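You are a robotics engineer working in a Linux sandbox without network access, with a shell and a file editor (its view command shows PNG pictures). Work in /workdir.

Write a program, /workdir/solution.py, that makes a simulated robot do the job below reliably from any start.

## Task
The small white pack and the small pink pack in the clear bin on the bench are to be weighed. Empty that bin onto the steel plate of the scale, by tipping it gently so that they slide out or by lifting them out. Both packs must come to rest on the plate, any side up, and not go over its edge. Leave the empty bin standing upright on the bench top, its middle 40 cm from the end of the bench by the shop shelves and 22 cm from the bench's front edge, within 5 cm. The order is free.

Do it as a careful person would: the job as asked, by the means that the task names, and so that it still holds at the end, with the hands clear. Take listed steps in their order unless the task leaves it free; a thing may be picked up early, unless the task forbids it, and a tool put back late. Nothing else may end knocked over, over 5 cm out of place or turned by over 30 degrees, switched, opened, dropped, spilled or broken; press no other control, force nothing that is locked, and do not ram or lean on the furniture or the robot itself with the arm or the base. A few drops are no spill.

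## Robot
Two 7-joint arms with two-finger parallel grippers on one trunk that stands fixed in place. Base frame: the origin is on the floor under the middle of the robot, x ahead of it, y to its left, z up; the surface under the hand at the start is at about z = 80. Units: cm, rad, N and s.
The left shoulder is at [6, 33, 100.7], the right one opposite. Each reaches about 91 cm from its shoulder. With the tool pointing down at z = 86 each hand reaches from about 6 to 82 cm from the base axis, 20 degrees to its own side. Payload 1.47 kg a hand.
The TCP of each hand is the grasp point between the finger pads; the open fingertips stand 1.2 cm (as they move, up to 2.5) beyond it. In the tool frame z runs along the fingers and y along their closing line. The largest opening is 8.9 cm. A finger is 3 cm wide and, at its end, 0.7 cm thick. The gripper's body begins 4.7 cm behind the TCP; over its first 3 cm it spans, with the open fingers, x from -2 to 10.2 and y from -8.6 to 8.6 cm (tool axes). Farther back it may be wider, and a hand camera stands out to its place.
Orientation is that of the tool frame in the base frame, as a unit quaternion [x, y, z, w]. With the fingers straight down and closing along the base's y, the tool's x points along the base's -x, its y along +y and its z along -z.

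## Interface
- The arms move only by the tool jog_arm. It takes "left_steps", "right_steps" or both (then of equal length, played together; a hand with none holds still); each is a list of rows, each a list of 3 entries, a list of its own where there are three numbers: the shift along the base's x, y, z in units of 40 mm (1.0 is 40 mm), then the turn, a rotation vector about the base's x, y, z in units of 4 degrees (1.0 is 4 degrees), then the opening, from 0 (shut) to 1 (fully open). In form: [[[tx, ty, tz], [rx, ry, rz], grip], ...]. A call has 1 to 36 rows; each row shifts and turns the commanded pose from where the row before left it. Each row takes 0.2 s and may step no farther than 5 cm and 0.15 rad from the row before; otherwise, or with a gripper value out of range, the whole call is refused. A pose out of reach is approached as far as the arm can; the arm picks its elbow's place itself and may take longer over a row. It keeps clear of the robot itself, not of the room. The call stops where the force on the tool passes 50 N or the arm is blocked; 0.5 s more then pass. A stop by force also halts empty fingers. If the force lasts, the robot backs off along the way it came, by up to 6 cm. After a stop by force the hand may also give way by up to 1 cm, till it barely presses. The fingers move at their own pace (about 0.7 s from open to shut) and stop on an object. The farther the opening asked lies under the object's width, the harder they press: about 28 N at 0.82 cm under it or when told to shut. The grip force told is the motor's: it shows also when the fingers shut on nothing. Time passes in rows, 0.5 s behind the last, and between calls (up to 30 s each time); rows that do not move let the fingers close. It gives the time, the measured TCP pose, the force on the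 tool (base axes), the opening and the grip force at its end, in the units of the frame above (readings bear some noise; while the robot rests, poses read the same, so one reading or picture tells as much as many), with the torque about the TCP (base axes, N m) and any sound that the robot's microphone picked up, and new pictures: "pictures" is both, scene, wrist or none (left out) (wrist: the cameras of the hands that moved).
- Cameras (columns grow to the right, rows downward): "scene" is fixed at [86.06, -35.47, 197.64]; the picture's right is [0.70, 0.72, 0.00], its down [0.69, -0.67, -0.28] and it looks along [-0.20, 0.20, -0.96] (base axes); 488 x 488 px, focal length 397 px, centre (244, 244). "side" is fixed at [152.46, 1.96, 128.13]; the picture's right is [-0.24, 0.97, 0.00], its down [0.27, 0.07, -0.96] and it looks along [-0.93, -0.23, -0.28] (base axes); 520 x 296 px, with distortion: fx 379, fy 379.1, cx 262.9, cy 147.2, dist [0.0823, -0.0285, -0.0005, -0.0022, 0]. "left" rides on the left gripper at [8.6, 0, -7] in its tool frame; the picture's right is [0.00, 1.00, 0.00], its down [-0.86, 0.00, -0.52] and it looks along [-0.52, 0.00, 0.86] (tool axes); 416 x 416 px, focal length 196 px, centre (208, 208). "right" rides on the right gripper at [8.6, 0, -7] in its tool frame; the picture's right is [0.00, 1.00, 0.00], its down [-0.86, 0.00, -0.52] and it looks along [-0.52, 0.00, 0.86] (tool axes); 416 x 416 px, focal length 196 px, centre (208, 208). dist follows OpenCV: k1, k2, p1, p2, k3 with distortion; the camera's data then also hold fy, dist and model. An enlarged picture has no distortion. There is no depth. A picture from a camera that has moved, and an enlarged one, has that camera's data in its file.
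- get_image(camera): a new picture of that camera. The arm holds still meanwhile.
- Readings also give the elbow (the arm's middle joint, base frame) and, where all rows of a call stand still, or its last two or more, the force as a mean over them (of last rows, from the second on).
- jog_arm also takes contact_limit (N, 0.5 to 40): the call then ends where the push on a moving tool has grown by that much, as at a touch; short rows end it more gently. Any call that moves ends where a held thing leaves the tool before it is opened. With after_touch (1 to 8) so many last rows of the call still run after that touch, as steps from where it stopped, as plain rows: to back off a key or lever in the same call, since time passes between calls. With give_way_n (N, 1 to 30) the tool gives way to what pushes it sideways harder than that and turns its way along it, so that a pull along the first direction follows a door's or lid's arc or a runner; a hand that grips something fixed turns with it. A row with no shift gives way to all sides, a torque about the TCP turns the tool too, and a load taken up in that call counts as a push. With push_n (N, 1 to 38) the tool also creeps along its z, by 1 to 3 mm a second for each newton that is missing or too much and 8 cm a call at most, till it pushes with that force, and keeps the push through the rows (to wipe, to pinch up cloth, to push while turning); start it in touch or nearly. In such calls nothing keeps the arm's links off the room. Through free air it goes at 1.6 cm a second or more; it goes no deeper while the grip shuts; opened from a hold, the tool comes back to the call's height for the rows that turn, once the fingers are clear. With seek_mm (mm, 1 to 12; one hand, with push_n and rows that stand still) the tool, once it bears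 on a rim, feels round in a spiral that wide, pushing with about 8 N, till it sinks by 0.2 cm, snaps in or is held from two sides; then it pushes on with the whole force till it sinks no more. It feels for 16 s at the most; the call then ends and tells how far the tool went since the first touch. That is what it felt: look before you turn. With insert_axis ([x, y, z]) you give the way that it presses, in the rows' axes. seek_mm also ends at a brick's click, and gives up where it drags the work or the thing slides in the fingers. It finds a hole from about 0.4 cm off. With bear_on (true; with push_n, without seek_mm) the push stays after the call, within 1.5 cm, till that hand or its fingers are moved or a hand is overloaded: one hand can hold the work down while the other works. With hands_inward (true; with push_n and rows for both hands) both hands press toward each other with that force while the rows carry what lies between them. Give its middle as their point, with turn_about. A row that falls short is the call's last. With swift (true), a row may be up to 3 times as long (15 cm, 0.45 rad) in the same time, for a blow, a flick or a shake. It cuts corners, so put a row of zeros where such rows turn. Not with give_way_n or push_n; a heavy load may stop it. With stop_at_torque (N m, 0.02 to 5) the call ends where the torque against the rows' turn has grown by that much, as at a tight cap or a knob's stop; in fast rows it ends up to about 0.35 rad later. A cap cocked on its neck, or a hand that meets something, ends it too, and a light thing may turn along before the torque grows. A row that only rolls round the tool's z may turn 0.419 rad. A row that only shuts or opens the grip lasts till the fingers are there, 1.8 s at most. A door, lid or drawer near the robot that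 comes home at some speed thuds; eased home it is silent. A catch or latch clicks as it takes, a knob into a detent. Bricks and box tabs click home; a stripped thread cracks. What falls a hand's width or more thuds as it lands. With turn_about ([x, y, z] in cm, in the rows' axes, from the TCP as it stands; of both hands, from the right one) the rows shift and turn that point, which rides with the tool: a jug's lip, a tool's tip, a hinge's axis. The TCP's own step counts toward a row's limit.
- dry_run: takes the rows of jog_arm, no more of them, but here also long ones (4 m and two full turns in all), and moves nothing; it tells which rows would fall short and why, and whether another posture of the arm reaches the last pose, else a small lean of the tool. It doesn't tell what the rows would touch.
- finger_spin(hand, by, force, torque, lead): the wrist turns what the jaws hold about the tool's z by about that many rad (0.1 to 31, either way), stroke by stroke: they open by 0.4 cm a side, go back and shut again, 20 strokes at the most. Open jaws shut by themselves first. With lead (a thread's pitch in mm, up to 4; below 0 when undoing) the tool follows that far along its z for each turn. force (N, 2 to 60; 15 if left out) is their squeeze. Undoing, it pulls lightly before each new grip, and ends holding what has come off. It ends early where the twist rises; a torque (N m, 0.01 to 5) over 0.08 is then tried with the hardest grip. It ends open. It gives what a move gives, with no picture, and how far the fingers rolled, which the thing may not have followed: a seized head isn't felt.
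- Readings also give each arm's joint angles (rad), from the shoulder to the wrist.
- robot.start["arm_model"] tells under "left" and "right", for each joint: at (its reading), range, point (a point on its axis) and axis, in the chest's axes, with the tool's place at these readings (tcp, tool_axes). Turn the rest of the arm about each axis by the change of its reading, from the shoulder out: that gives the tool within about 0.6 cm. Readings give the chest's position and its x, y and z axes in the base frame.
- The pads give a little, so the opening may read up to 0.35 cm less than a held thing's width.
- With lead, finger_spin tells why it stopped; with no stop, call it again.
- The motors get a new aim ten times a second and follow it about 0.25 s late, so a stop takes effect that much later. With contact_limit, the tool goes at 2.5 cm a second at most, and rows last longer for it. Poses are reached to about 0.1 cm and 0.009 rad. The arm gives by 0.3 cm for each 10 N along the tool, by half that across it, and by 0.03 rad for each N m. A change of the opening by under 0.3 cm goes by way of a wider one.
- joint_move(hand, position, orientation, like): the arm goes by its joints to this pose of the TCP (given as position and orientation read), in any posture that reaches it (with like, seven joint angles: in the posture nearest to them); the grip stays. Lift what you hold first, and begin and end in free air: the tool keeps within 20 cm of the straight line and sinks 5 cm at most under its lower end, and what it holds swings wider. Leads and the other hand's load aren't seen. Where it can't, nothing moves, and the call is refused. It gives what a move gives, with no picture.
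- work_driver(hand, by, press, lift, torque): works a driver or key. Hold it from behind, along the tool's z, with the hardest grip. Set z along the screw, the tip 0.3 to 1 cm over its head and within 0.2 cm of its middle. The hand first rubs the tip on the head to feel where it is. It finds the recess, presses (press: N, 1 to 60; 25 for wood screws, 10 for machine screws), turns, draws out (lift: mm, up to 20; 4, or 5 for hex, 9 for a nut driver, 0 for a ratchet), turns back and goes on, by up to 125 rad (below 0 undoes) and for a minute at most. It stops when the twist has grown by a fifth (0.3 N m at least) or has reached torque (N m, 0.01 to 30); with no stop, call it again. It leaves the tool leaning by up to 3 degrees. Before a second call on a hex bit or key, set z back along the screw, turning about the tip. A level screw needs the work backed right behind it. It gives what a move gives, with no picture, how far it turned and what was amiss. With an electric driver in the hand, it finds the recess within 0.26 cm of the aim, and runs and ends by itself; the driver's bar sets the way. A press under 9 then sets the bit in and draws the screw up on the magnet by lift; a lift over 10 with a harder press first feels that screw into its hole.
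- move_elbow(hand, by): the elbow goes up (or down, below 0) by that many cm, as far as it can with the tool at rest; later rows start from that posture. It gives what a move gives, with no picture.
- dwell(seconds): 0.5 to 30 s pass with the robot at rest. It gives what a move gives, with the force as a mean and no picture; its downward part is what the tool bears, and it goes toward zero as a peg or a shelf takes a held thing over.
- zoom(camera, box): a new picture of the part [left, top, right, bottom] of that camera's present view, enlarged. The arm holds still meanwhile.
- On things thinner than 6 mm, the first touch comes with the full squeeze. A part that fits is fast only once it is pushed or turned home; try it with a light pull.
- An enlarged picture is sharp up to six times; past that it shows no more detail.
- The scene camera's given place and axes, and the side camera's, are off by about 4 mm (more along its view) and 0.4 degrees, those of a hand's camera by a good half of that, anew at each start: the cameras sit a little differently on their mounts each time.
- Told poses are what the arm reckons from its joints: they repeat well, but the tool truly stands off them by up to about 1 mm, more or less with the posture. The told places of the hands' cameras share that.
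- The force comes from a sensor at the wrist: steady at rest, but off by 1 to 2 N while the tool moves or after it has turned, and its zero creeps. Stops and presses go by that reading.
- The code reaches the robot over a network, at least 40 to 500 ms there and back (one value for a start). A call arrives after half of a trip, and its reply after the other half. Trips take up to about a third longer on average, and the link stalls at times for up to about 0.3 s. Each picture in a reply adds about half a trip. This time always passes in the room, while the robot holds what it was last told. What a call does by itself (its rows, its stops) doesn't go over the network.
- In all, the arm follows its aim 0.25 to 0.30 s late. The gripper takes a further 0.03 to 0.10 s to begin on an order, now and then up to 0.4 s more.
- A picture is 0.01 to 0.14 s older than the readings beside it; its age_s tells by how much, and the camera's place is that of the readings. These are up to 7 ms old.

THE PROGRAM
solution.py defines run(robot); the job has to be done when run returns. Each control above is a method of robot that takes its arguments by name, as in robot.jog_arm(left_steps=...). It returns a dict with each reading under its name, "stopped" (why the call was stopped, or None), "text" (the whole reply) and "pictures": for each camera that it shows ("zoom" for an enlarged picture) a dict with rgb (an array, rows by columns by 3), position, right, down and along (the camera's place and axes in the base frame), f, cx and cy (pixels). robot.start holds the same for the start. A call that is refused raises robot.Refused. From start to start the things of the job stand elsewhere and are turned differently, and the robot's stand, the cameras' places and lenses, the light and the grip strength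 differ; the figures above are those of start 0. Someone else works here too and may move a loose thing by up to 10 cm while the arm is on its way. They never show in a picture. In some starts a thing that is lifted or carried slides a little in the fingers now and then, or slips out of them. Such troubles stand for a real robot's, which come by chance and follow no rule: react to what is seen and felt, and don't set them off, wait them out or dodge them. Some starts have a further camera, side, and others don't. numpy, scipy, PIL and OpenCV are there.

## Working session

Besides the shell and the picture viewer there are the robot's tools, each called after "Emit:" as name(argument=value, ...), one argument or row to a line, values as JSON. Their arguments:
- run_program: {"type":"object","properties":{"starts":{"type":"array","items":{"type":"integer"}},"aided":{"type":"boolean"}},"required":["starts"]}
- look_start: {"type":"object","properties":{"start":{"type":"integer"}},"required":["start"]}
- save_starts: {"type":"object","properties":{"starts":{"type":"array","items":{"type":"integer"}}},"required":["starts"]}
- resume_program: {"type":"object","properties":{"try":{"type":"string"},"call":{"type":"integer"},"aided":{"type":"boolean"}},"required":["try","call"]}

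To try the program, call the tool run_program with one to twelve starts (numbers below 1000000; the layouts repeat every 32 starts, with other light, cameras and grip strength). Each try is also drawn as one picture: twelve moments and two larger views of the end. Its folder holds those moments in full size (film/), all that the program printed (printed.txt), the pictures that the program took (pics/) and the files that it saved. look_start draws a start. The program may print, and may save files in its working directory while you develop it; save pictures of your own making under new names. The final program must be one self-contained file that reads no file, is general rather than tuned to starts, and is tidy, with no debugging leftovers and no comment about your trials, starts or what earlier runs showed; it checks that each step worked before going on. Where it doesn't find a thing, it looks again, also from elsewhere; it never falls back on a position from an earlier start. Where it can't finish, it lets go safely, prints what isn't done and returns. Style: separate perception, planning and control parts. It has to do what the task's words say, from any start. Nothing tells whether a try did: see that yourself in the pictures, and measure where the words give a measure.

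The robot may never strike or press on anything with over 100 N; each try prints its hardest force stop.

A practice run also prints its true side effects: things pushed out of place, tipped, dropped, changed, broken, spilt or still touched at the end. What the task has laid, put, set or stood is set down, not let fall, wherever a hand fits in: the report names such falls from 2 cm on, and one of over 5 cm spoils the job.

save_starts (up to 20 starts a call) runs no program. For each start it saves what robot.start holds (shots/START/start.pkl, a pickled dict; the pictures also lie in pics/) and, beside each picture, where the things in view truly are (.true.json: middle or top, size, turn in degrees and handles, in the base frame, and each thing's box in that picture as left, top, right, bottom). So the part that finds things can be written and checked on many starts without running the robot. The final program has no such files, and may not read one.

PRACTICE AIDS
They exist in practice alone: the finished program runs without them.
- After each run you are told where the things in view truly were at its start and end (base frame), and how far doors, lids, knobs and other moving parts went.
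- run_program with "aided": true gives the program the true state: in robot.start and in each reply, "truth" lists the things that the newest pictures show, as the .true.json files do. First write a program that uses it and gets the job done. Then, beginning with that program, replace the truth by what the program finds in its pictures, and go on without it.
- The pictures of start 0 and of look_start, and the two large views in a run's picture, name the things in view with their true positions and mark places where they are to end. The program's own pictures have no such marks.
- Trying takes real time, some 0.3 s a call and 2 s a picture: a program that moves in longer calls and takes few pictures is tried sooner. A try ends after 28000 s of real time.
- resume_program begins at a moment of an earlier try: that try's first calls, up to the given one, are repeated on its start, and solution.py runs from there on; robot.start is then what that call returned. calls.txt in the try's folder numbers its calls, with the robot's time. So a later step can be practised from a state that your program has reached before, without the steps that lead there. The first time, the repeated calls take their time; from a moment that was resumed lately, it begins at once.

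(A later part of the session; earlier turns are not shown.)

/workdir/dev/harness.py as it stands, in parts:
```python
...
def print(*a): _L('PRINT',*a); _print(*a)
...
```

Emit:
run_program(
  starts=[1032,2057,3083,4108,5134,6160,7185,8220,9245,10271,11296,12324],
)

```text
start 1032: the program ran to its end; ended at 192 s after 105 calls; force stops 0; side effects: none; picture: runs/017_start1032/film.png
truly, at the start (base frame, cm): milk biscuit pack middle [49.0, 6.9, 81.9], turned -90.0 degrees; scale platter top [83.0, -44.0, 89.1], turned -90.0 degrees; peach biscuit pack middle [62.0, 6.9, 81.9], turned -90.0 degrees; rose cake bin middle [54.9, 6.9, 86.2], turned -90.0 degrees; weighing bench top [41.0, -21.0, 80.0], turned -90.0 degrees; calculator middle [42.0, -31.1, 81.0], turned -90.0 degrees; bars key middle [64.2, -31.9, 88.0], slid to -0.0 (shut 0.0, open 0.3)
truly, at the end (base frame, cm): milk biscuit pack middle [79.3, -38.5, 90.6], turned -90.0 degrees; scale platter top [83.0, -44.0, 89.1], turned -90.0 degrees; peach biscuit pack middle [80.4, -49.0, 90.6], turned -90.0 degrees; rose cake bin middle [48.8, 29.0, 86.2], turned -90.0 degrees; weighing bench top [41.0, -21.0, 80.0], turned -90.0 degrees; calculator middle [42.0, -31.1, 81.0], turned -90.0 degrees; bars key middle [64.2, -31.9, 88.0], slid to -0.0 (shut 0.0, open 0.3); bags key middle [64.2, -36.8, 88.0], slid to -0.0 (shut 0.0, open 0.3); crackers key middle [64.2, -41.8, 88.0], slid to -0.0 (shut 0.0, open 0.3); tare key middle [64.2, -46.7, 88.0], slid to -0.0 (shut 0.0, open 0.3); print key middle [64.2, -51.7, 88.0], slid to -0.0 (shut 0.0, open 0.3); scale power switch middle [65.4, -56.3, 88.5], slid to 2.4 (shut 0.0, open 2.4)
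truly, parts that move: bars key slides from 0 (shut) to 3 (open) mm: -0 at the start, -0 to -0 on the way, -0 at the end; bags key slides from 0 (shut) to 3 (open) mm: -0 at the start, -0 to -0 on the way, -0 at the end; crackers key slides from 0 (shut) to 3 (open) mm: -0 at the start, -0 to -0 on the way, -0 at the end; tare key slides from 0 (shut) to 3 (open) mm: -0 at the start, -0 to -0 on the way, -0 at the end; print key slides from 0 (shut) to 3 (open) mm: -0 at the start, -0 to -0 on the way, -0 at the end; scale power switch slides from 0 (shut) to 24 (open) mm: 24 at the start, 24 to 24 on the way, 24 at the end; label roll lid turns from 0 (shut) to 105 (open) degrees: -0 at the start, -0 to -0 on the way, -0 at the end; scale platter slides from -2 (shut) to 6 (open) mm: 0 at the start, 0 to 0.1 on the way, 0 at the end
Both packs lie on the plate, and the empty bin stands at its place.

start 2057: the program ran to its end; ended at 183 s after 102 calls; force stops 0; side effects: none; picture: runs/017_start2057/film.png
truly, at the start (base frame, cm): milk biscuit pack middle [40.3, -12.0, 81.9], turned -90.0 degrees; scale platter top [78.0, -49.0, 89.1], turned -90.0 degrees; peach biscuit pack middle [53.3, -12.0, 81.9], turned -90.0 degrees; rose cake bin middle [46.2, -12.0, 86.2], turned -90.0 degrees; weighing bench top [36.0, -26.0, 80.0], turned -90.0 degrees; bars key middle [59.2, -36.9, 88.0], slid to -0.0 (shut 0.0, open 0.3); bags key middle [59.2, -41.8, 88.0], slid to -0.0 (shut 0.0, open 0.3); calculator middle [33.3, -50.0, 81.0], turned -90.0 degrees; crackers key middle [59.2, -46.8, 88.0], slid to -0.0 (shut 0.0, open 0.3); tare key middle [59.2, -51.7, 88.0], slid to -0.0 (shut 0.0, open 0.3); print key middle [59.2, -56.7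, 88.0], slid to -0.0 (shut 0.0, open 0.3)
truly, at the end (base frame, cm): milk biscuit pack middle [75.7, -43.8, 90.6], turned -90.0 degrees; scale platter top [78.0, -49.0, 89.1], turned -90.0 degrees; peach biscuit pack middle [75.4, -54.0, 90.6], turned -90.0 degrees; rose cake bin middle [43.6, 23.9, 86.2], turned -91.0 degrees; weighing bench top [36.0, -26.0, 80.0], turned -90.0 degrees; bars key middle [59.2, -36.9, 88.0], slid to -0.0 (shut 0.0, open 0.3); bags key middle [59.2, -41.8, 88.0], slid to -0.0 (shut 0.0, open 0.3); crackers key middle [59.2, -46.8, 88.0], slid to -0.0 (shut 0.0, open 0.3); tare key middle [59.2, -51.7, 88.0], slid to -0.0 (shut 0.0, open 0.3); calculator middle [33.3, -50.0, 81.0], turned -90.0 degrees; print key middle [59.2, -56.7, 88.0], slid to -0.0 (shut 0.0, open 0.3)
truly, parts that move: bars key slides from 0 (shut) to 3 (open) mm: -0 at the start, -0 to -0 on the way, -0 at the end; bags key slides from 0 (shut) to 3 (open) mm: -0 at the start, -0 to -0 on the way, -0 at the end; crackers key slides from 0 (shut) to 3 (open) mm: -0 at the start, -0 to -0 on the way, -0 at the end; tare key slides from 0 (shut) to 3 (open) mm: -0 at the start, -0 to -0 on the way, -0 at the end; print key slides from 0 (shut) to 3 (open) mm: -0 at the start, -0 to -0 on the way, -0 at the end; scale power switch slides from 0 (shut) to 24 (open) mm: 24 at the start, 24 to 24 on the way, 24 at the end; scale platter slides from -2 (shut) to 6 (open) mm: 0 at the start, 0 to 0.1 on the way, 0 at the end; label roll lid turns from 0 (shut) to 105 (open) degrees: -0 at the start, -0 to -0 on the way, -0 at the end
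Both packs lie on the plate, and the empty bin stands at its place.

start 3083: the program ran to its end; ended at 178 s after 104 calls; force stops 0; side effects: none; picture: runs/017_start3083/film.png
truly, at the start (base frame, cm): milk biscuit pack middle [44.0, 6.8, 81.9], turned -90.0 degrees; scale platter top [78.0, -44.0, 89.1], turned -90.0 degrees; peach biscuit pack middle [57.0, 6.8, 81.9], turned -90.0 degrees; rose cake bin middle [49.9, 6.8, 86.2], turned -90.0 degrees; weighing bench top [36.0, -21.0, 80.0], turned -90.0 degrees; calculator middle [37.0, -31.2, 81.0], turned -90.0 degrees; bars key middle [59.2, -31.9, 88.0], slid to -0.0 (shut 0.0, open 0.3); bags key middle [59.2, -36.8, 88.0], slid to -0.0 (shut 0.0, open 0.3); crackers key middle [59.2, -41.8, 88.0], slid to -0.0 (shut 0.0, open 0.3)
truly, at the end (base frame, cm): milk biscuit pack middle [75.7, -39.0, 90.6], turned -90.0 degrees; scale platter top [78.0, -44.0, 89.1], turned -90.0 degrees; peach biscuit pack middle [75.6, -49.4, 90.6], turned -89.0 degrees; rose cake bin middle [43.7, 29.3, 86.2], turned -90.0 degrees; weighing bench top [36.0, -21.0, 80.0], turned -90.0 degrees; bars key middle [59.2, -31.9, 88.0], slid to -0.0 (shut 0.0, open 0.3); bags key middle [59.2, -36.8, 88.0], slid to -0.0 (shut 0.0, open 0.3); calculator middle [37.0, -31.2, 81.0], turned -90.0 degrees; crackers key middle [59.2, -41.8, 88.0], slid to -0.0 (shut 0.0, open 0.3); tare key middle [59.2, -46.7, 88.0], slid to -0.0 (shut 0.0, open 0.3); print key middle [59.2, -51.7, 88.0], slid to -0.0 (shut 0.0, open 0.3); scale power switch middle [60.4, -56.3, 88.5], slid to 2.4 (shut 0.0, open 2.4)
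truly, parts that move: bars key slides from 0 (shut) to 3 (open) mm: -0 at the start, -0 to -0 on the way, -0 at the end; bags key slides from 0 (shut) to 3 (open) mm: -0 at the start, -0 to -0 on the way, -0 at the end; crackers key slides from 0 (shut) to 3 (open) mm: -0 at the start, -0 to -0 on the way, -0 at the end; tare key slides from 0 (shut) to 3 (open) mm: -0 at the start, -0 to -0 on the way, -0 at the end; print key slides from 0 (shut) to 3 (open) mm: -0 at the start, -0 to -0 on the way, -0 at the end; scale power switch slides from 0 (shut) to 24 (open) mm: 24 at the start, 24 to 24 on the way, 24 at the end; scale platter slides from -2 (shut) to 6 (open) mm: 0 at the start, 0 to 0.1 on the way, 0 at the end; label roll lid turns from 0 (shut) to 105 (open) degrees: -0 at the start, -0 to -0 on the way, -0 at the end
Both packs lie on the plate, and the empty bin stands at its place.

start 4108: the program ran to its end; ended at 183 s after 101 calls; force stops 0; side effects: none; picture: runs/017_start4108/film.png
truly, at the start (base frame, cm): milk biscuit pack middle [43.6, -7.0, 81.9], turned -90.0 degrees; scale platter top [73.0, -44.0, 89.1], turned -90.0 degrees; peach biscuit pack middle [56.6, -7.0, 81.9], turned -90.0 degrees; rose cake bin middle [49.5, -7.0, 86.2], turned -90.0 degrees; weighing bench top [31.0, -21.0, 80.0], turned -90.0 degrees; bars key middle [54.2, -31.9, 88.0], slid to -0.0 (shut 0.0, open 0.3); bags key middle [54.2, -36.8, 88.0], slid to -0.0 (shut 0.0, open 0.3); crackers key middle [54.2, -41.8, 88.0], slid to -0.0 (shut 0.0, open 0.3); tare key middle [54.2, -46.7, 88.0], slid to -0.0 (shut 0.0, open 0.3); calculator middle [36.6, -45.0, 81.0], turned -90.0 degrees; print key middle [54.2, -51.7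, 88.0], slid to -0.0 (shut 0.0, open 0.3); scale power switch middle [55.4, -56.3, 88.5], slid to 2.4 (shut 0.0, open 2.4); price scale middle [71.1, -49.0, 99.2], turned -90.0 degrees
truly, at the end (base frame, cm): milk biscuit pack middle [70.7, -38.4, 90.6], turned -90.0 degrees; scale platter top [73.0, -44.0, 89.1], turned -90.0 degrees; peach biscuit pack middle [70.4, -49.0, 90.6], turned -89.0 degrees; rose cake bin middle [38.8, 28.8, 86.2], turned -91.0 degrees; weighing bench top [31.0, -21.0, 80.0], turned -90.0 degrees; bars key middle [54.2, -31.9, 88.0], slid to -0.0 (shut 0.0, open 0.3); bags key middle [54.2, -36.8, 88.0], slid to -0.0 (shut 0.0, open 0.3); crackers key middle [54.2, -41.8, 88.0], slid to -0.0 (shut 0.0, open 0.3); tare key middle [54.2, -46.7, 88.0], slid to -0.0 (shut 0.0, open 0.3); print key middle [54.2, -51.7, 88.0], slid to -0.0 (shut 0.0, open 0.3); calculator middle [36.6, -45.0, 81.0], turned -90.0 degrees; scale power switch middle [55.4, -56.3, 88.5], slid to 2.4 (shut 0.0, open 2.4); price scale middle [71.1, -49.0, 99.2], turned -90.0 degrees; scale platter middle [73.0, -44.0, 88.9], slid to 0.0 (shut -0.2, open 0.6)
truly, parts that move: bars key slides from 0 (shut) to 3 (open) mm: -0 at the start, -0 to -0 on the way, -0 at the end; bags key slides from 0 (shut) to 3 (open) mm: -0 at the start, -0 to -0 on the way, -0 at the end; crackers key slides from 0 (shut) to 3 (open) mm: -0 at the start, -0 to -0 on the way, -0 at the end; tare key slides from 0 (shut) to 3 (open) mm: -0 at the start, -0 to -0 on the way, -0 at the end; print key slides from 0 (shut) to 3 (open) mm: -0 at the start, -0 to -0 on the way, -0 at the end; scale power switch slides from 0 (shut) to 24 (open) mm: 24 at the start, 24 to 24 on the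 way, 24 at the end; scale platter slides from -2 (shut) to 6 (open) mm: 0 at the start, 0 to 0.1 on the way, 0 at the end; label roll lid turns from 0 (shut) to 105 (open) degrees: -0 at the start, -0 to -0 on the way, -0 at the end
Both packs lie on the plate, and the empty bin stands at its place.

start 5134: the program ran to its end; ended at 219 s after 99 calls; force stops 0; side effects: none; picture: runs/017_start5134/film.png
truly, at the start (base frame, cm): milk biscuit pack middle [40.6, -2.0, 81.9], turned -90.0 degrees; scale platter top [78.0, -39.0, 89.1], turned -90.0 degrees; peach biscuit pack middle [53.6, -2.0, 81.9], turned -90.0 degrees; rose cake bin middle [46.5, -2.0, 86.2], turned -90.0 degrees; weighing bench top [36.0, -16.0, 80.0], turned -90.0 degrees; bars key middle [59.2, -26.8, 88.0], slid to -0.0 (shut 0.0, open 0.3); bags key middle [59.2, -31.8, 88.0], slid to -0.0 (shut 0.0, open 0.3); calculator middle [33.6, -40.0, 81.0], turned -90.0 degrees; crackers key middle [59.2, -36.7, 88.0], slid to -0.0 (shut 0.0, open 0.3); tare key middle [59.2, -41.7, 88.0], slid to -0.0 (shut 0.0, open 0.3)
truly, at the end (base frame, cm): milk biscuit pack middle [75.7, -33.6, 90.6], turned -90.0 degrees; scale platter top [78.0, -39.0, 89.1], turned -90.0 degrees; peach biscuit pack middle [75.5, -44.1, 90.6], turned -90.0 degrees; rose cake bin middle [44.0, 34.0, 86.2], turned -90.0 degrees; weighing bench top [36.0, -16.0, 80.0], turned -90.0 degrees; bars key middle [59.2, -26.8, 88.0], slid to -0.0 (shut 0.0, open 0.3); bags key middle [59.2, -31.8, 88.0], slid to -0.0 (shut 0.0, open 0.3); crackers key middle [59.2, -36.7, 88.0], slid to -0.0 (shut 0.0, open 0.3); tare key middle [59.2, -41.7, 88.0], slid to -0.0 (shut 0.0, open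 0.3); calculator middle [33.6, -40.0, 81.0], turned -90.0 degrees; print key middle [59.2, -46.6, 88.0], slid to -0.0 (shut 0.0, open 0.3); scale power switch middle [60.4, -51.3, 88.5], slid to 2.4 (shut 0.0, open 2.4); price scale middle [76.1, -44.0, 99.2], turned -90.0 degrees
truly, parts that move: bars key slides from 0 (shut) to 3 (open) mm: -0 at the start, -0 to -0 on the way, -0 at the end; bags key slides from 0 (shut) to 3 (open) mm: -0 at the start, -0 to -0 on the way, -0 at the end; crackers key slides from 0 (shut) to 3 (open) mm: -0 at the start, -0 to -0 on the way, -0 at the end; tare key slides from 0 (shut) to 3 (open) mm: -0 at the start, -0 to -0 on the way, -0 at the end; print key slides from 0 (shut) to 3 (open) mm: -0 at the start, -0 to -0 on the way, -0 at the end; scale power switch slides from 0 (shut) to 24 (open) mm: 24 at the start, 24 to 24 on the way, 24 at the end; scale platter slides from -2 (shut) to 6 (open) mm: 0 at the start, 0 to 0.1 on the way, 0 at the end; label roll lid turns from 0 (shut) to 105 (open) degrees: -0 at the start, -0 to -0 on the way, -0 at the end
Both packs lie on the plate, and the empty bin stands at its place.

start 6160: the program ran to its end; ended at 191 s after 103 calls; force stops 0; side effects: none; picture: runs/017_start6160/film.png
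truly, at the start (base frame, cm): milk biscuit pack middle [44.0, 12.1, 81.9], turned -90.0 degrees; scale platter top [78.0, -39.0, 89.1], turned -90.0 degrees; peach biscuit pack middle [57.0, 12.1, 81.9], turned -90.0 degrees; rose cake bin middle [49.9, 12.1, 86.2], turned -90.0 degrees; weighing bench top [36.0, -16.0, 80.0], turned -90.0 degrees; calculator middle [37.0, -25.9, 81.0], turned -90.0 degrees; bars key middle [59.2, -26.8, 88.0], slid to -0.0 (shut 0.0, open 0.3); bags key middle [59.2, -31.8, 88.0], slid to -0.0 (shut 0.0, open 0.3); crackers key middle [59.2, -36.7, 88.0], slid to -0.0 (shut 0.0, open 0.3)
truly, at the end (base frame, cm): milk biscuit pack middle [75.6, -33.6, 90.6], turned -91.0 degrees; scale platter top [78.0, -39.0, 89.1], turned -90.0 degrees; peach biscuit pack middle [76.0, -43.9, 90.6], turned -90.0 degrees; rose cake bin middle [44.1, 33.8, 86.2], turned -90.0 degrees; weighing bench top [36.0, -16.0, 80.0], turned -90.0 degrees; bars key middle [59.2, -26.8, 88.0], slid to -0.0 (shut 0.0, open 0.3); bags key middle [59.2, -31.8, 88.0], slid to -0.0 (shut 0.0, open 0.3); crackers key middle [59.2, -36.7, 88.0], slid to -0.0 (shut 0.0, open 0.3); calculator middle [37.0, -25.9, 81.0], turned -90.0 degrees; tare key middle [59.2, -41.7, 88.0], slid to -0.0 (shut 0.0, open 0.3); print key middle [59.2, -46.6, 88.0], slid to -0.0 (shut 0.0, open 0.3); scale power switch middle [60.4, -51.3, 88.5], slid to 2.4 (shut 0.0, open 2.4); price scale middle [76.1, -44.0, 99.2], turned -90.0 degrees
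truly, parts that move: bars key slides from 0 (shut) to 3 (open) mm: -0 at the start, -0 to -0 on the way, -0 at the end; bags key slides from 0 (shut) to 3 (open) mm: -0 at the start, -0 to -0 on the way, -0 at the end; crackers key slides from 0 (shut) to 3 (open) mm: -0 at the start, -0 to -0 on the way, -0 at the end; tare key slides from 0 (shut) to 3 (open) mm: -0 at the start, -0 to -0 on the way, -0 at the end; print key slides from 0 (shut) to 3 (open) mm: -0 at the start, -0 to -0 on the way, -0 at the end; scale power switch slides from 0 (shut) to 24 (open) mm: 24 at the start, 24 to 24 on the way, 24 at the end; scale platter slides from -2 (shut) to 6 (open) mm: 0 at the start, 0 to 0.1 on the way, 0 at the end; label roll lid turns from 0 (shut) to 105 (open) degrees: -0 at the start, -0 to -0 on the way, -0 at the end
Both packs lie on the plate, and the empty bin stands at its place.

start 7185: the program ran to its end; ended at 186 s after 102 calls; force stops 0; side effects: none; picture: runs/017_start7185/film.png
truly, at the start (base frame, cm): milk biscuit pack middle [39.0, -7.4, 81.9], turned -90.0 degrees; scale platter top [73.0, -49.0, 89.1], turned -90.0 degrees; peach biscuit pack middle [52.0, -7.4, 81.9], turned -90.0 degrees; rose cake bin middle [44.9, -7.4, 86.2], turned -90.0 degrees; weighing bench top [31.0, -26.0, 80.0], turned -90.0 degrees; bars key middle [54.2, -36.9, 88.0], slid to -0.0 (shut 0.0, open 0.3); bags key middle [54.2, -41.8, 88.0], slid to -0.0 (shut 0.0, open 0.3); crackers key middle [54.2, -46.8, 88.0], slid to -0.0 (shut 0.0, open 0.3); calculator middle [32.0, -45.4, 81.0], turned -90.0 degrees; tare key middle [54.2, -51.7, 88.0], slid to -0.0 (shut 0.0, open 0.3); print key middle [54.2, -56.7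, 88.0], slid to -0.0 (shut 0.0, open 0.3); scale power switch middle [55.4, -61.3, 88.5], slid to 2.4 (shut 0.0, open 2.4)
truly, at the end (base frame, cm): milk biscuit pack middle [70.7, -43.3, 90.6], turned -90.0 degrees; scale platter top [73.0, -49.0, 89.1], turned -90.0 degrees; peach biscuit pack middle [70.7, -53.5, 90.6], turned -90.0 degrees; rose cake bin middle [38.7, 24.0, 86.2], turned -91.0 degrees; weighing bench top [31.0, -26.0, 80.0], turned -90.0 degrees; bars key middle [54.2, -36.9, 88.0], slid to -0.0 (shut 0.0, open 0.3); bags key middle [54.2, -41.8, 88.0], slid to -0.0 (shut 0.0, open 0.3); crackers key middle [54.2, -46.8, 88.0], slid to -0.0 (shut 0.0, open 0.3); tare key middle [54.2, -51.7, 88.0], slid to -0.0 (shut 0.0, open 0.3); calculator middle [32.0, -45.4, 81.0], turned -90.0 degrees; print key middle [54.2, -56.7, 88.0], slid to -0.0 (shut 0.0, open 0.3); scale power switch middle [55.4, -61.3, 88.5], slid to 2.4 (shut 0.0, open 2.4); price scale middle [71.1, -54.0, 99.2], turned -90.0 degrees
truly, parts that move: bars key slides from 0 (shut) to 3 (open) mm: -0 at the start, -0 to -0 on the way, -0 at the end; bags key slides from 0 (shut) to 3 (open) mm: -0 at the start, -0 to -0 on the way, -0 at the end; crackers key slides from 0 (shut) to 3 (open) mm: -0 at the start, -0 to -0 on the way, -0 at the end; tare key slides from 0 (shut) to 3 (open) mm: -0 at the start, -0 to -0 on the way, -0 at the end; print key slides from 0 (shut) to 3 (open) mm: -0 at the start, -0 to -0 on the way, -0 at the end; scale power switch slides from 0 (shut) to 24 (open) mm: 24 at the start, 24 to 24 on the way, 24 at the end; scale platter slides from -2 (shut) to 6 (open) mm: 0 at the start, 0 to 0.1 on the way, 0 at the end; label roll lid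 turns from 0 (shut) to 105 (open) degrees: -0 at the start, -0 to -0 on the way, -0 at the end
Both packs lie on the plate, and the empty bin stands at its place.

start 8220: the program ran to its end; ended at 208 s after 99 calls; force stops 0; side effects: none; picture: runs/017_start8220/film.png
truly, at the start (base frame, cm): milk biscuit pack middle [49.0, 0.8, 81.9], turned -90.0 degrees; scale platter top [83.0, -44.0, 89.1], turned -90.0 degrees; peach biscuit pack middle [62.0, 0.8, 81.9], turned -90.0 degrees; rose cake bin middle [54.9, 0.8, 86.2], turned -90.0 degrees; weighing bench top [41.0, -21.0, 80.0], turned -90.0 degrees; calculator middle [42.0, -37.2, 81.0], turned -90.0 degrees; bars key middle [64.2, -31.9, 88.0], slid to -0.0 (shut 0.0, open 0.3)
truly, at the end (base frame, cm): milk biscuit pack middle [79.3, -38.3, 90.6], turned -90.0 degrees; scale platter top [83.0, -44.0, 89.1], turned -90.0 degrees; peach biscuit pack middle [79.0, -48.8, 90.6], turned -89.0 degrees; rose cake bin middle [49.0, 29.1, 86.2], turned -90.0 degrees; weighing bench top [41.0, -21.0, 80.0], turned -90.0 degrees; bars key middle [64.2, -31.9, 88.0], slid to -0.0 (shut 0.0, open 0.3); calculator middle [42.0, -37.2, 81.0], turned -90.0 degrees; bags key middle [64.2, -36.8, 88.0], slid to -0.0 (shut 0.0, open 0.3); crackers key middle [64.2, -41.8, 88.0], slid to -0.0 (shut 0.0, open 0.3); tare key middle [64.2, -46.7, 88.0], slid to -0.0 (shut 0.0, open 0.3); print key middle [64.2, -51.7, 88.0], slid to -0.0 (shut 0.0, open 0.3); scale power switch middle [65.4, -56.3, 88.5], slid to 2.4 (shut 0.0, open 2.4)
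truly, parts that move: bars key slides from 0 (shut) to 3 (open) mm: -0 at the start, -0 to -0 on the way, -0 at the end; bags key slides from 0 (shut) to 3 (open) mm: -0 at the start, -0 to -0 on the way, -0 at the end; crackers key slides from 0 (shut) to 3 (open) mm: -0 at the start, -0 to -0 on the way, -0 at the end; tare key slides from 0 (shut) to 3 (open) mm: -0 at the start, -0 to -0 on the way, -0 at the end; print key slides from 0 (shut) to 3 (open) mm: -0 at the start, -0 to -0 on the way, -0 at the end; scale power switch slides from 0 (shut) to 24 (open) mm: 24 at the start, 24 to 24 on the way, 24 at the end; label roll lid turns from 0 (shut) to 105 (open) degrees: -0 at the start, -0 to -0 on the way, -0 at the end; scale platter slides from -2 (shut) to 6 (open) mm: 0 at the start, 0 to 0.1 on the way, 0 at the end
Both packs lie on the plate, and the empty bin stands at its place.

start 9245: the program ran to its end; ended at 182 s after 99 calls; force stops 0; side effects: none; picture: runs/017_start9245/film.png
truly, at the start (base frame, cm): milk biscuit pack middle [34.7, -7.0, 81.9], turned -90.0 degrees; scale platter top [78.0, -44.0, 89.1], turned -90.0 degrees; peach biscuit pack middle [47.7, -7.0, 81.9], turned -90.0 degrees; rose cake bin middle [40.6, -7.0, 86.2], turned -90.0 degrees; weighing bench top [36.0, -21.0, 80.0], turned -90.0 degrees; bars key middle [59.2, -31.9, 88.0], slid to -0.0 (shut 0.0, open 0.3); bags key middle [59.2, -36.8, 88.0], slid to -0.0 (shut 0.0, open 0.3); crackers key middle [59.2, -41.8, 88.0], slid to -0.0 (shut 0.0, open 0.3); calculator middle [27.7, -45.0, 81.0], turned -90.0 degrees
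truly, at the end (base frame, cm): milk biscuit pack middle [75.8, -39.0, 90.6], turned -90.0 degrees; scale platter top [78.0, -44.0, 89.1], turned -90.0 degrees; peach biscuit pack middle [75.5, -49.3, 90.6], turned -90.0 degrees; rose cake bin middle [44.3, 28.7, 86.2], turned -89.0 degrees; weighing bench top [36.0, -21.0, 80.0], turned -90.0 degrees; bars key middle [59.2, -31.9, 88.0], slid to -0.0 (shut 0.0, open 0.3); bags key middle [59.2, -36.8, 88.0], slid to -0.0 (shut 0.0, open 0.3); crackers key middle [59.2, -41.8, 88.0], slid to -0.0 (shut 0.0, open 0.3); tare key middle [59.2, -46.7, 88.0], slid to -0.0 (shut 0.0, open 0.3); print key middle [59.2, -51.7, 88.0], slid to -0.0 (shut 0.0, open 0.3); calculator middle [27.7, -45.0, 81.0], turned -90.0 degrees; scale power switch middle [60.4, -56.3, 88.5], slid to 2.4 (shut 0.0, open 2.4)
truly, parts that move: bars key slides from 0 (shut) to 3 (open) mm: -0 at the start, -0 to -0 on the way, -0 at the end; bags key slides from 0 (shut) to 3 (open) mm: -0 at the start, -0 to -0 on the way, -0 at the end; crackers key slides from 0 (shut) to 3 (open) mm: -0 at the start, -0 to -0 on the way, -0 at the end; tare key slides from 0 (shut) to 3 (open) mm: -0 at the start, -0 to -0 on the way, -0 at the end; print key slides from 0 (shut) to 3 (open) mm: -0 at the start, -0 to -0 on the way, -0 at the end; scale power switch slides from 0 (shut) to 24 (open) mm: 24 at the start, 24 to 24 on the way, 24 at the end; scale platter slides from -2 (shut) to 6 (open) mm: 0 at the start, 0 to 0.1 on the way, 0 at the end; label roll lid turns from 0 (shut) to 105 (open) degrees: -0 at the start, -0 to -0 on the way, -0 at the end
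Both packs lie on the plate, and the empty bin stands at its place.

start 10271: the program ran to its end; ended at 191 s after 102 calls; force stops 0; side effects: none; picture: runs/017_start10271/film.png
truly, at the start (base frame, cm): milk biscuit pack middle [39.0, 0.8, 81.9], turned -90.0 degrees; scale platter top [73.0, -44.0, 89.1], turned -90.0 degrees; peach biscuit pack middle [52.0, 0.8, 81.9], turned -90.0 degrees; rose cake bin middle [44.9, 0.8, 86.2], turned -90.0 degrees; weighing bench top [31.0, -21.0, 80.0], turned -90.0 degrees; bars key middle [54.2, -31.9, 88.0], slid to -0.0 (shut 0.0, open 0.3); bags key middle [54.2, -36.8, 88.0], slid to -0.0 (shut 0.0, open 0.3); crackers key middle [54.2, -41.8, 88.0], slid to -0.0 (shut 0.0, open 0.3); calculator middle [32.0, -37.2, 81.0], turned -90.0 degrees; tare key middle [54.2, -46.7, 88.0], slid to -0.0 (shut 0.0, open 0.3); print key middle [54.2, -51.7, 88.0], slid to -0.0 (shut 0.0, open 0.3); scale power switch middle [55.4, -56.3, 88.5], slid to 2.4 (shut 0.0, open 2.4); price scale middle [71.1, -49.0, 99.2], turned -90.0 degrees; scale platter middle [73.0, -44.0, 88.9], slid to 0.0 (shut -0.2, open 0.6)
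truly, at the end (base frame, cm): milk biscuit pack middle [70.6, -38.7, 90.6], turned -89.0 degrees; scale platter top [73.0, -44.0, 89.1], turned -90.0 degrees; peach biscuit pack middle [71.0, -49.4, 90.6], turned -90.0 degrees; rose cake bin middle [39.0, 28.8, 86.2], turned -90.0 degrees; weighing bench top [31.0, -21.0, 80.0], turned -90.0 degrees; bars key middle [54.2, -31.9, 88.0], slid to -0.0 (shut 0.0, open 0.3); bags key middle [54.2, -36.8, 88.0], slid to -0.0 (shut 0.0, open 0.3); crackers key middle [54.2, -41.8, 88.0], slid to -0.0 (shut 0.0, open 0.3); tare key middle [54.2, -46.7, 88.0], slid to -0.0 (shut 0.0, open 0.3); calculator middle [32.0, -37.2, 81.0], turned -90.0 degrees; print key middle [54.2, -51.7, 88.0], slid to -0.0 (shut 0.0, open 0.3); scale power switch middle [55.4, -56.3, 88.5], slid to 2.4 (shut 0.0, open 2.4); price scale middle [71.1, -49.0, 99.2], turned -90.0 degrees; scale platter middle [73.0, -44.0, 88.9], slid to 0.0 (shut -0.2, open 0.6)
truly, parts that move: bars key slides from 0 (shut) to 3 (open) mm: -0 at the start, -0 to -0 on the way, -0 at the end; bags key slides from 0 (shut) to 3 (open) mm: -0 at the start, -0 to -0 on the way, -0 at the end; crackers key slides from 0 (shut) to 3 (open) mm: -0 at the start, -0 to -0 on the way, -0 at the end; tare key slides from 0 (shut) to 3 (open) mm: -0 at the start, -0 to -0 on the way, -0 at the end; print key slides from 0 (shut) to 3 (open) mm: -0 at the start, -0 to -0 on the way, -0 at the end; scale power switch slides from 0 (shut) to 24 (open) mm: 24 at the start, 24 to 24 on the way, 24 at the end; scale platter slides from -2 (shut) to 6 (open) mm: 0 at the start, 0 to 0.1 on the way, 0 at the end; label roll lid turns from 0 (shut) to 105 (open) degrees: -0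 at the start, -0 to -0 on the way, -0 at the end
Both packs lie on the plate, and the empty bin stands at its place.

start 11296: the program ran to its end; ended at 192 s after 102 calls; force stops 0; side effects: none; picture: runs/017_start11296/film.png
truly, at the start (base frame, cm): milk biscuit pack middle [38.7, -7.0, 81.9], turned -90.0 degrees; scale platter top [78.0, -44.0, 89.1], turned -90.0 degrees; peach biscuit pack middle [51.7, -7.0, 81.9], turned -90.0 degrees; rose cake bin middle [44.6, -7.0, 86.2], turned -90.0 degrees; weighing bench top [36.0, -21.0, 80.0], turned -90.0 degrees; bars key middle [59.2, -31.9, 88.0], slid to -0.0 (shut 0.0, open 0.3); bags key middle [59.2, -36.8, 88.0], slid to -0.0 (shut 0.0, open 0.3); crackers key middle [59.2, -41.8, 88.0], slid to -0.0 (shut 0.0, open 0.3); calculator middle [31.7, -45.0, 81.0], turned -90.0 degrees; tare key middle [59.2, -46.7, 88.0], slid to -0.0 (shut 0.0, open 0.3); print key middle [59.2, -51.7, 88.0], slid to -0.0 (shut 0.0, open 0.3); scale power switch middle [60.4, -56.3, 88.5], slid to 2.4 (shut 0.0, open 2.4)
truly, at the end (base frame, cm): milk biscuit pack middle [75.5, -38.8, 90.6], turned -90.0 degrees; scale platter top [78.0, -44.0, 89.1], turned -90.0 degrees; peach biscuit pack middle [75.3, -49.4, 90.6], turned -90.0 degrees; rose cake bin middle [45.0, 29.2, 86.2], turned -90.0 degrees; weighing bench top [36.0, -21.0, 80.0], turned -90.0 degrees; bars key middle [59.2, -31.9, 88.0], slid to -0.0 (shut 0.0, open 0.3); bags key middle [59.2, -36.8, 88.0], slid to -0.0 (shut 0.0, open 0.3); crackers key middle [59.2, -41.8, 88.0], slid to -0.0 (shut 0.0, open 0.3); tare key middle [59.2, -46.7, 88.0], slid to -0.0 (shut 0.0, open 0.3); calculator middle [31.7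, -45.0, 81.0], turned -90.0 degrees; print key middle [59.2, -51.7, 88.0], slid to -0.0 (shut 0.0, open 0.3); scale power switch middle [60.4, -56.3, 88.5], slid to 2.4 (shut 0.0, open 2.4)
truly, parts that move: bars key slides from 0 (shut) to 3 (open) mm: -0 at the start, -0 to -0 on the way, -0 at the end; bags key slides from 0 (shut) to 3 (open) mm: -0 at the start, -0 to -0 on the way, -0 at the end; crackers key slides from 0 (shut) to 3 (open) mm: -0 at the start, -0 to -0 on the way, -0 at the end; tare key slides from 0 (shut) to 3 (open) mm: -0 at the start, -0 to -0 on the way, -0 at the end; print key slides from 0 (shut) to 3 (open) mm: -0 at the start, -0 to -0 on the way, -0 at the end; scale power switch slides from 0 (shut) to 24 (open) mm: 24 at the start, 24 to 24 on the way, 24 at the end; scale platter slides from -2 (shut) to 6 (open) mm: 0 at the start, 0 to 0.1 on the way, 0 at the end; label roll lid turns from 0 (shut) to 105 (open) degrees: -0 at the start, -0 to -0 on the way, -0 at the end
Both packs lie on the plate, and the empty bin stands at its place.

start 12324: the program ran to its end; ended at 172 s after 99 calls; force stops 0; side effects: none; picture: runs/017_start12324/film.png
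truly, at the start (base frame, cm): milk biscuit pack middle [49.0, -3.3, 81.9], turned -90.0 degrees; scale platter top [83.0, -44.0, 89.1], turned -90.0 degrees; peach biscuit pack middle [62.0, -3.3, 81.9], turned -90.0 degrees; rose cake bin middle [54.9, -3.3, 86.2], turned -90.0 degrees; weighing bench top [41.0, -21.0, 80.0], turned -90.0 degrees; bars key middle [64.2, -31.9, 88.0], slid to -0.0 (shut 0.0, open 0.3)
truly, at the end (base frame, cm): milk biscuit pack middle [79.0, -38.4, 90.6], turned -90.0 degrees; scale platter top [83.0, -44.0, 89.1], turned -90.0 degrees; peach biscuit pack middle [80.7, -49.1, 90.6], turned -90.0 degrees; rose cake bin middle [48.6, 29.3, 86.2], turned -90.0 degrees; weighing bench top [41.0, -21.0, 80.0], turned -90.0 degrees; bars key middle [64.2, -31.9, 88.0], slid to -0.0 (shut 0.0, open 0.3); bags key middle [64.2, -36.8, 88.0], slid to -0.0 (shut 0.0, open 0.3); calculator middle [42.0, -41.3, 81.0], turned -90.0 degrees; crackers key middle [64.2, -41.8, 88.0], slid to -0.0 (shut 0.0, open 0.3); tare key middle [64.2, -46.7, 88.0], slid to -0.0 (shut 0.0, open 0.3); print key middle [64.2, -51.7, 88.0], slid to -0.0 (shut 0.0, open 0.3); scale power switch middle [65.4, -56.3, 88.5], slid to 2.4 (shut 0.0, open 2.4)
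truly, parts that move: bars key slides from 0 (shut) to 3 (open) mm: -0 at the start, -0 to -0 on the way, -0 at the end; bags key slides from 0 (shut) to 3 (open) mm: -0 at the start, -0 to -0 on the way, -0 at the end; crackers key slides from 0 (shut) to 3 (open) mm: -0 at the start, -0 to -0 on the way, -0 at the end; tare key slides from 0 (shut) to 3 (open) mm: -0 at the start, -0 to -0 on the way, -0 at the end; print key slides from 0 (shut) to 3 (open) mm: -0 at the start, -0 to -0 on the way, -0 at the end; scale power switch slides from 0 (shut) to 24 (open) mm: 24 at the start, 24 to 24 on the way, 24 at the end; scale platter slides from -2 (shut) to 6 (open) mm: 0 at the start, 0 to 0.2 on the way, 0 at the end; label roll lid turns from 0 (shut) to 105 (open) degrees: -0 at the start, -0 to -0 on the way, -0 at the end
Both packs lie on the plate, and the empty bin stands at its place.
```

```bash
cd /workdir && md5sum solution.py runs/017_start1032/solution.py && python - <<'E'
import numpy as np, cv2
# start: bench top, plate, white, pink, bin (from the run report)
R={1032:((41,-21),(83,-44),(79.3,-38.5),(80.4,-49.0),(48.8,29.0)),
2057:((36,-26),(78,-49),(75.7,-43.8),(75.4,-54.0),(43.6,23.9)),
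3083:((36,-21),(78,-44),(75.7,-39.0),(75.6,-49.4),(43.7,29.3)),
4108:((31,-21),(73,-44),(70.7,-38.4),(70.4,-49.0),(38.8,28.8)),
5134:((36,-16),(78,-39),(75.7,-33.6),(75.5,-44.1),(44.0,34.0)),
6160:((36,-16),(78,-39),(75.6,-33.6),(76.0,-43.9),(44.1,33.8)),
7185:((31,-26),(73,-49),(70.7,-43.3),(70.7,-53.5),(38.7,24.0)),
8220:((41,-21),(83,-44),(79.3,-38.3),(79.0,-48.8),(49.0,29.1)),
9245:((36,-21),(78,-44),(75.8,-39.0),(75.5,-49.3),(44.3,28.7)),
10271:((31,-21),(73,-44),(70.6,-38.7),(71.0,-49.4),(39.0,28.8)),
11296:((36,-21),(78,-44),(75.5,-38.8),(75.3,-49.4),(45.0,29.2)),
12324:((41,-21),(83,-44),(79.0,-38.4),(80.7,-49.1),(48.6,29.3))}
ims=[]
for s,(b,p,w,k,n) in R.items():
    p=np.array(p); m=min((np.array([11,15])-np.abs(np.array(q)-p)-[3.65,2.35]).min() for q in (w,k))
    print(s,'bin off %.1f'%np.linalg.norm(np.array(n)-p-[-34,73]),'packs inside the edge by %.1f'%m)
    im=cv2.imread(f'runs/017_start{s}/film.png'); im=im[600:1000,120:520].copy(); cv2.putText(im,str(s),(5,390),0,0.7,(0,0,255),2); ims.append(im)
cv2.imwrite('dev/ends.png',np.vstack([np.hstack(ims[i:i+4]) for i in (0,4,8)]))
E
```

```text
199ee6bdd39cd50342f105244ce07918  solution.py
199ee6bdd39cd50342f105244ce07918  runs/017_start1032/solution.py
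1032 bin off 0.2 packs inside the edge by 3.6
2057 bin off 0.4 packs inside the edge by 4.8
3083 bin off 0.4 packs inside the edge by 4.9
4108 bin off 0.3 packs inside the edge by 4.8
5134 bin off 0.0 packs inside the edge by 4.8
6160 bin off 0.2 packs inside the edge by 4.9
7185 bin off 0.3 packs inside the edge by 5.1
8220 bin off 0.1 packs inside the edge by 3.4
9245 bin off 0.4 packs inside the edge by 4.8
10271 bin off 0.2 packs inside the edge by 4.9
11296 bin off 1.0 packs inside the edge by 4.6
12324 bin off 0.5 packs inside the edge by 3.4
```

View /workdir/dev/ends.png

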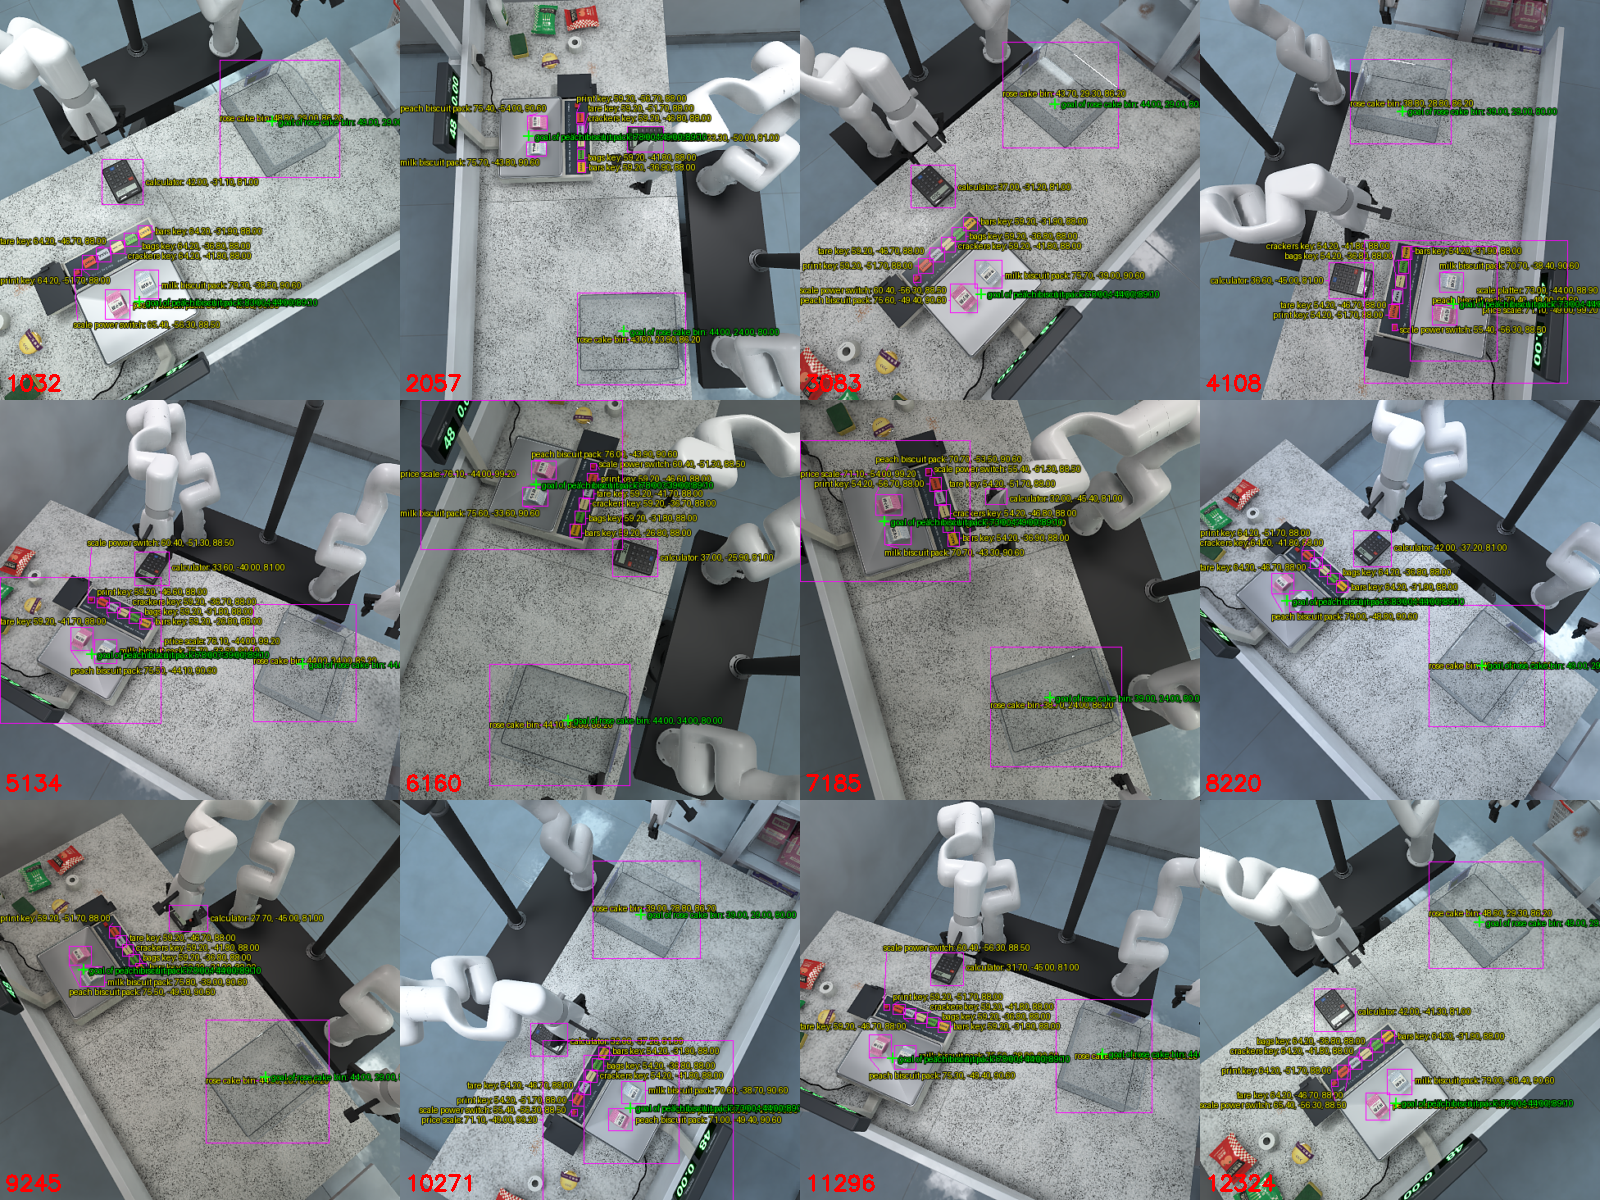

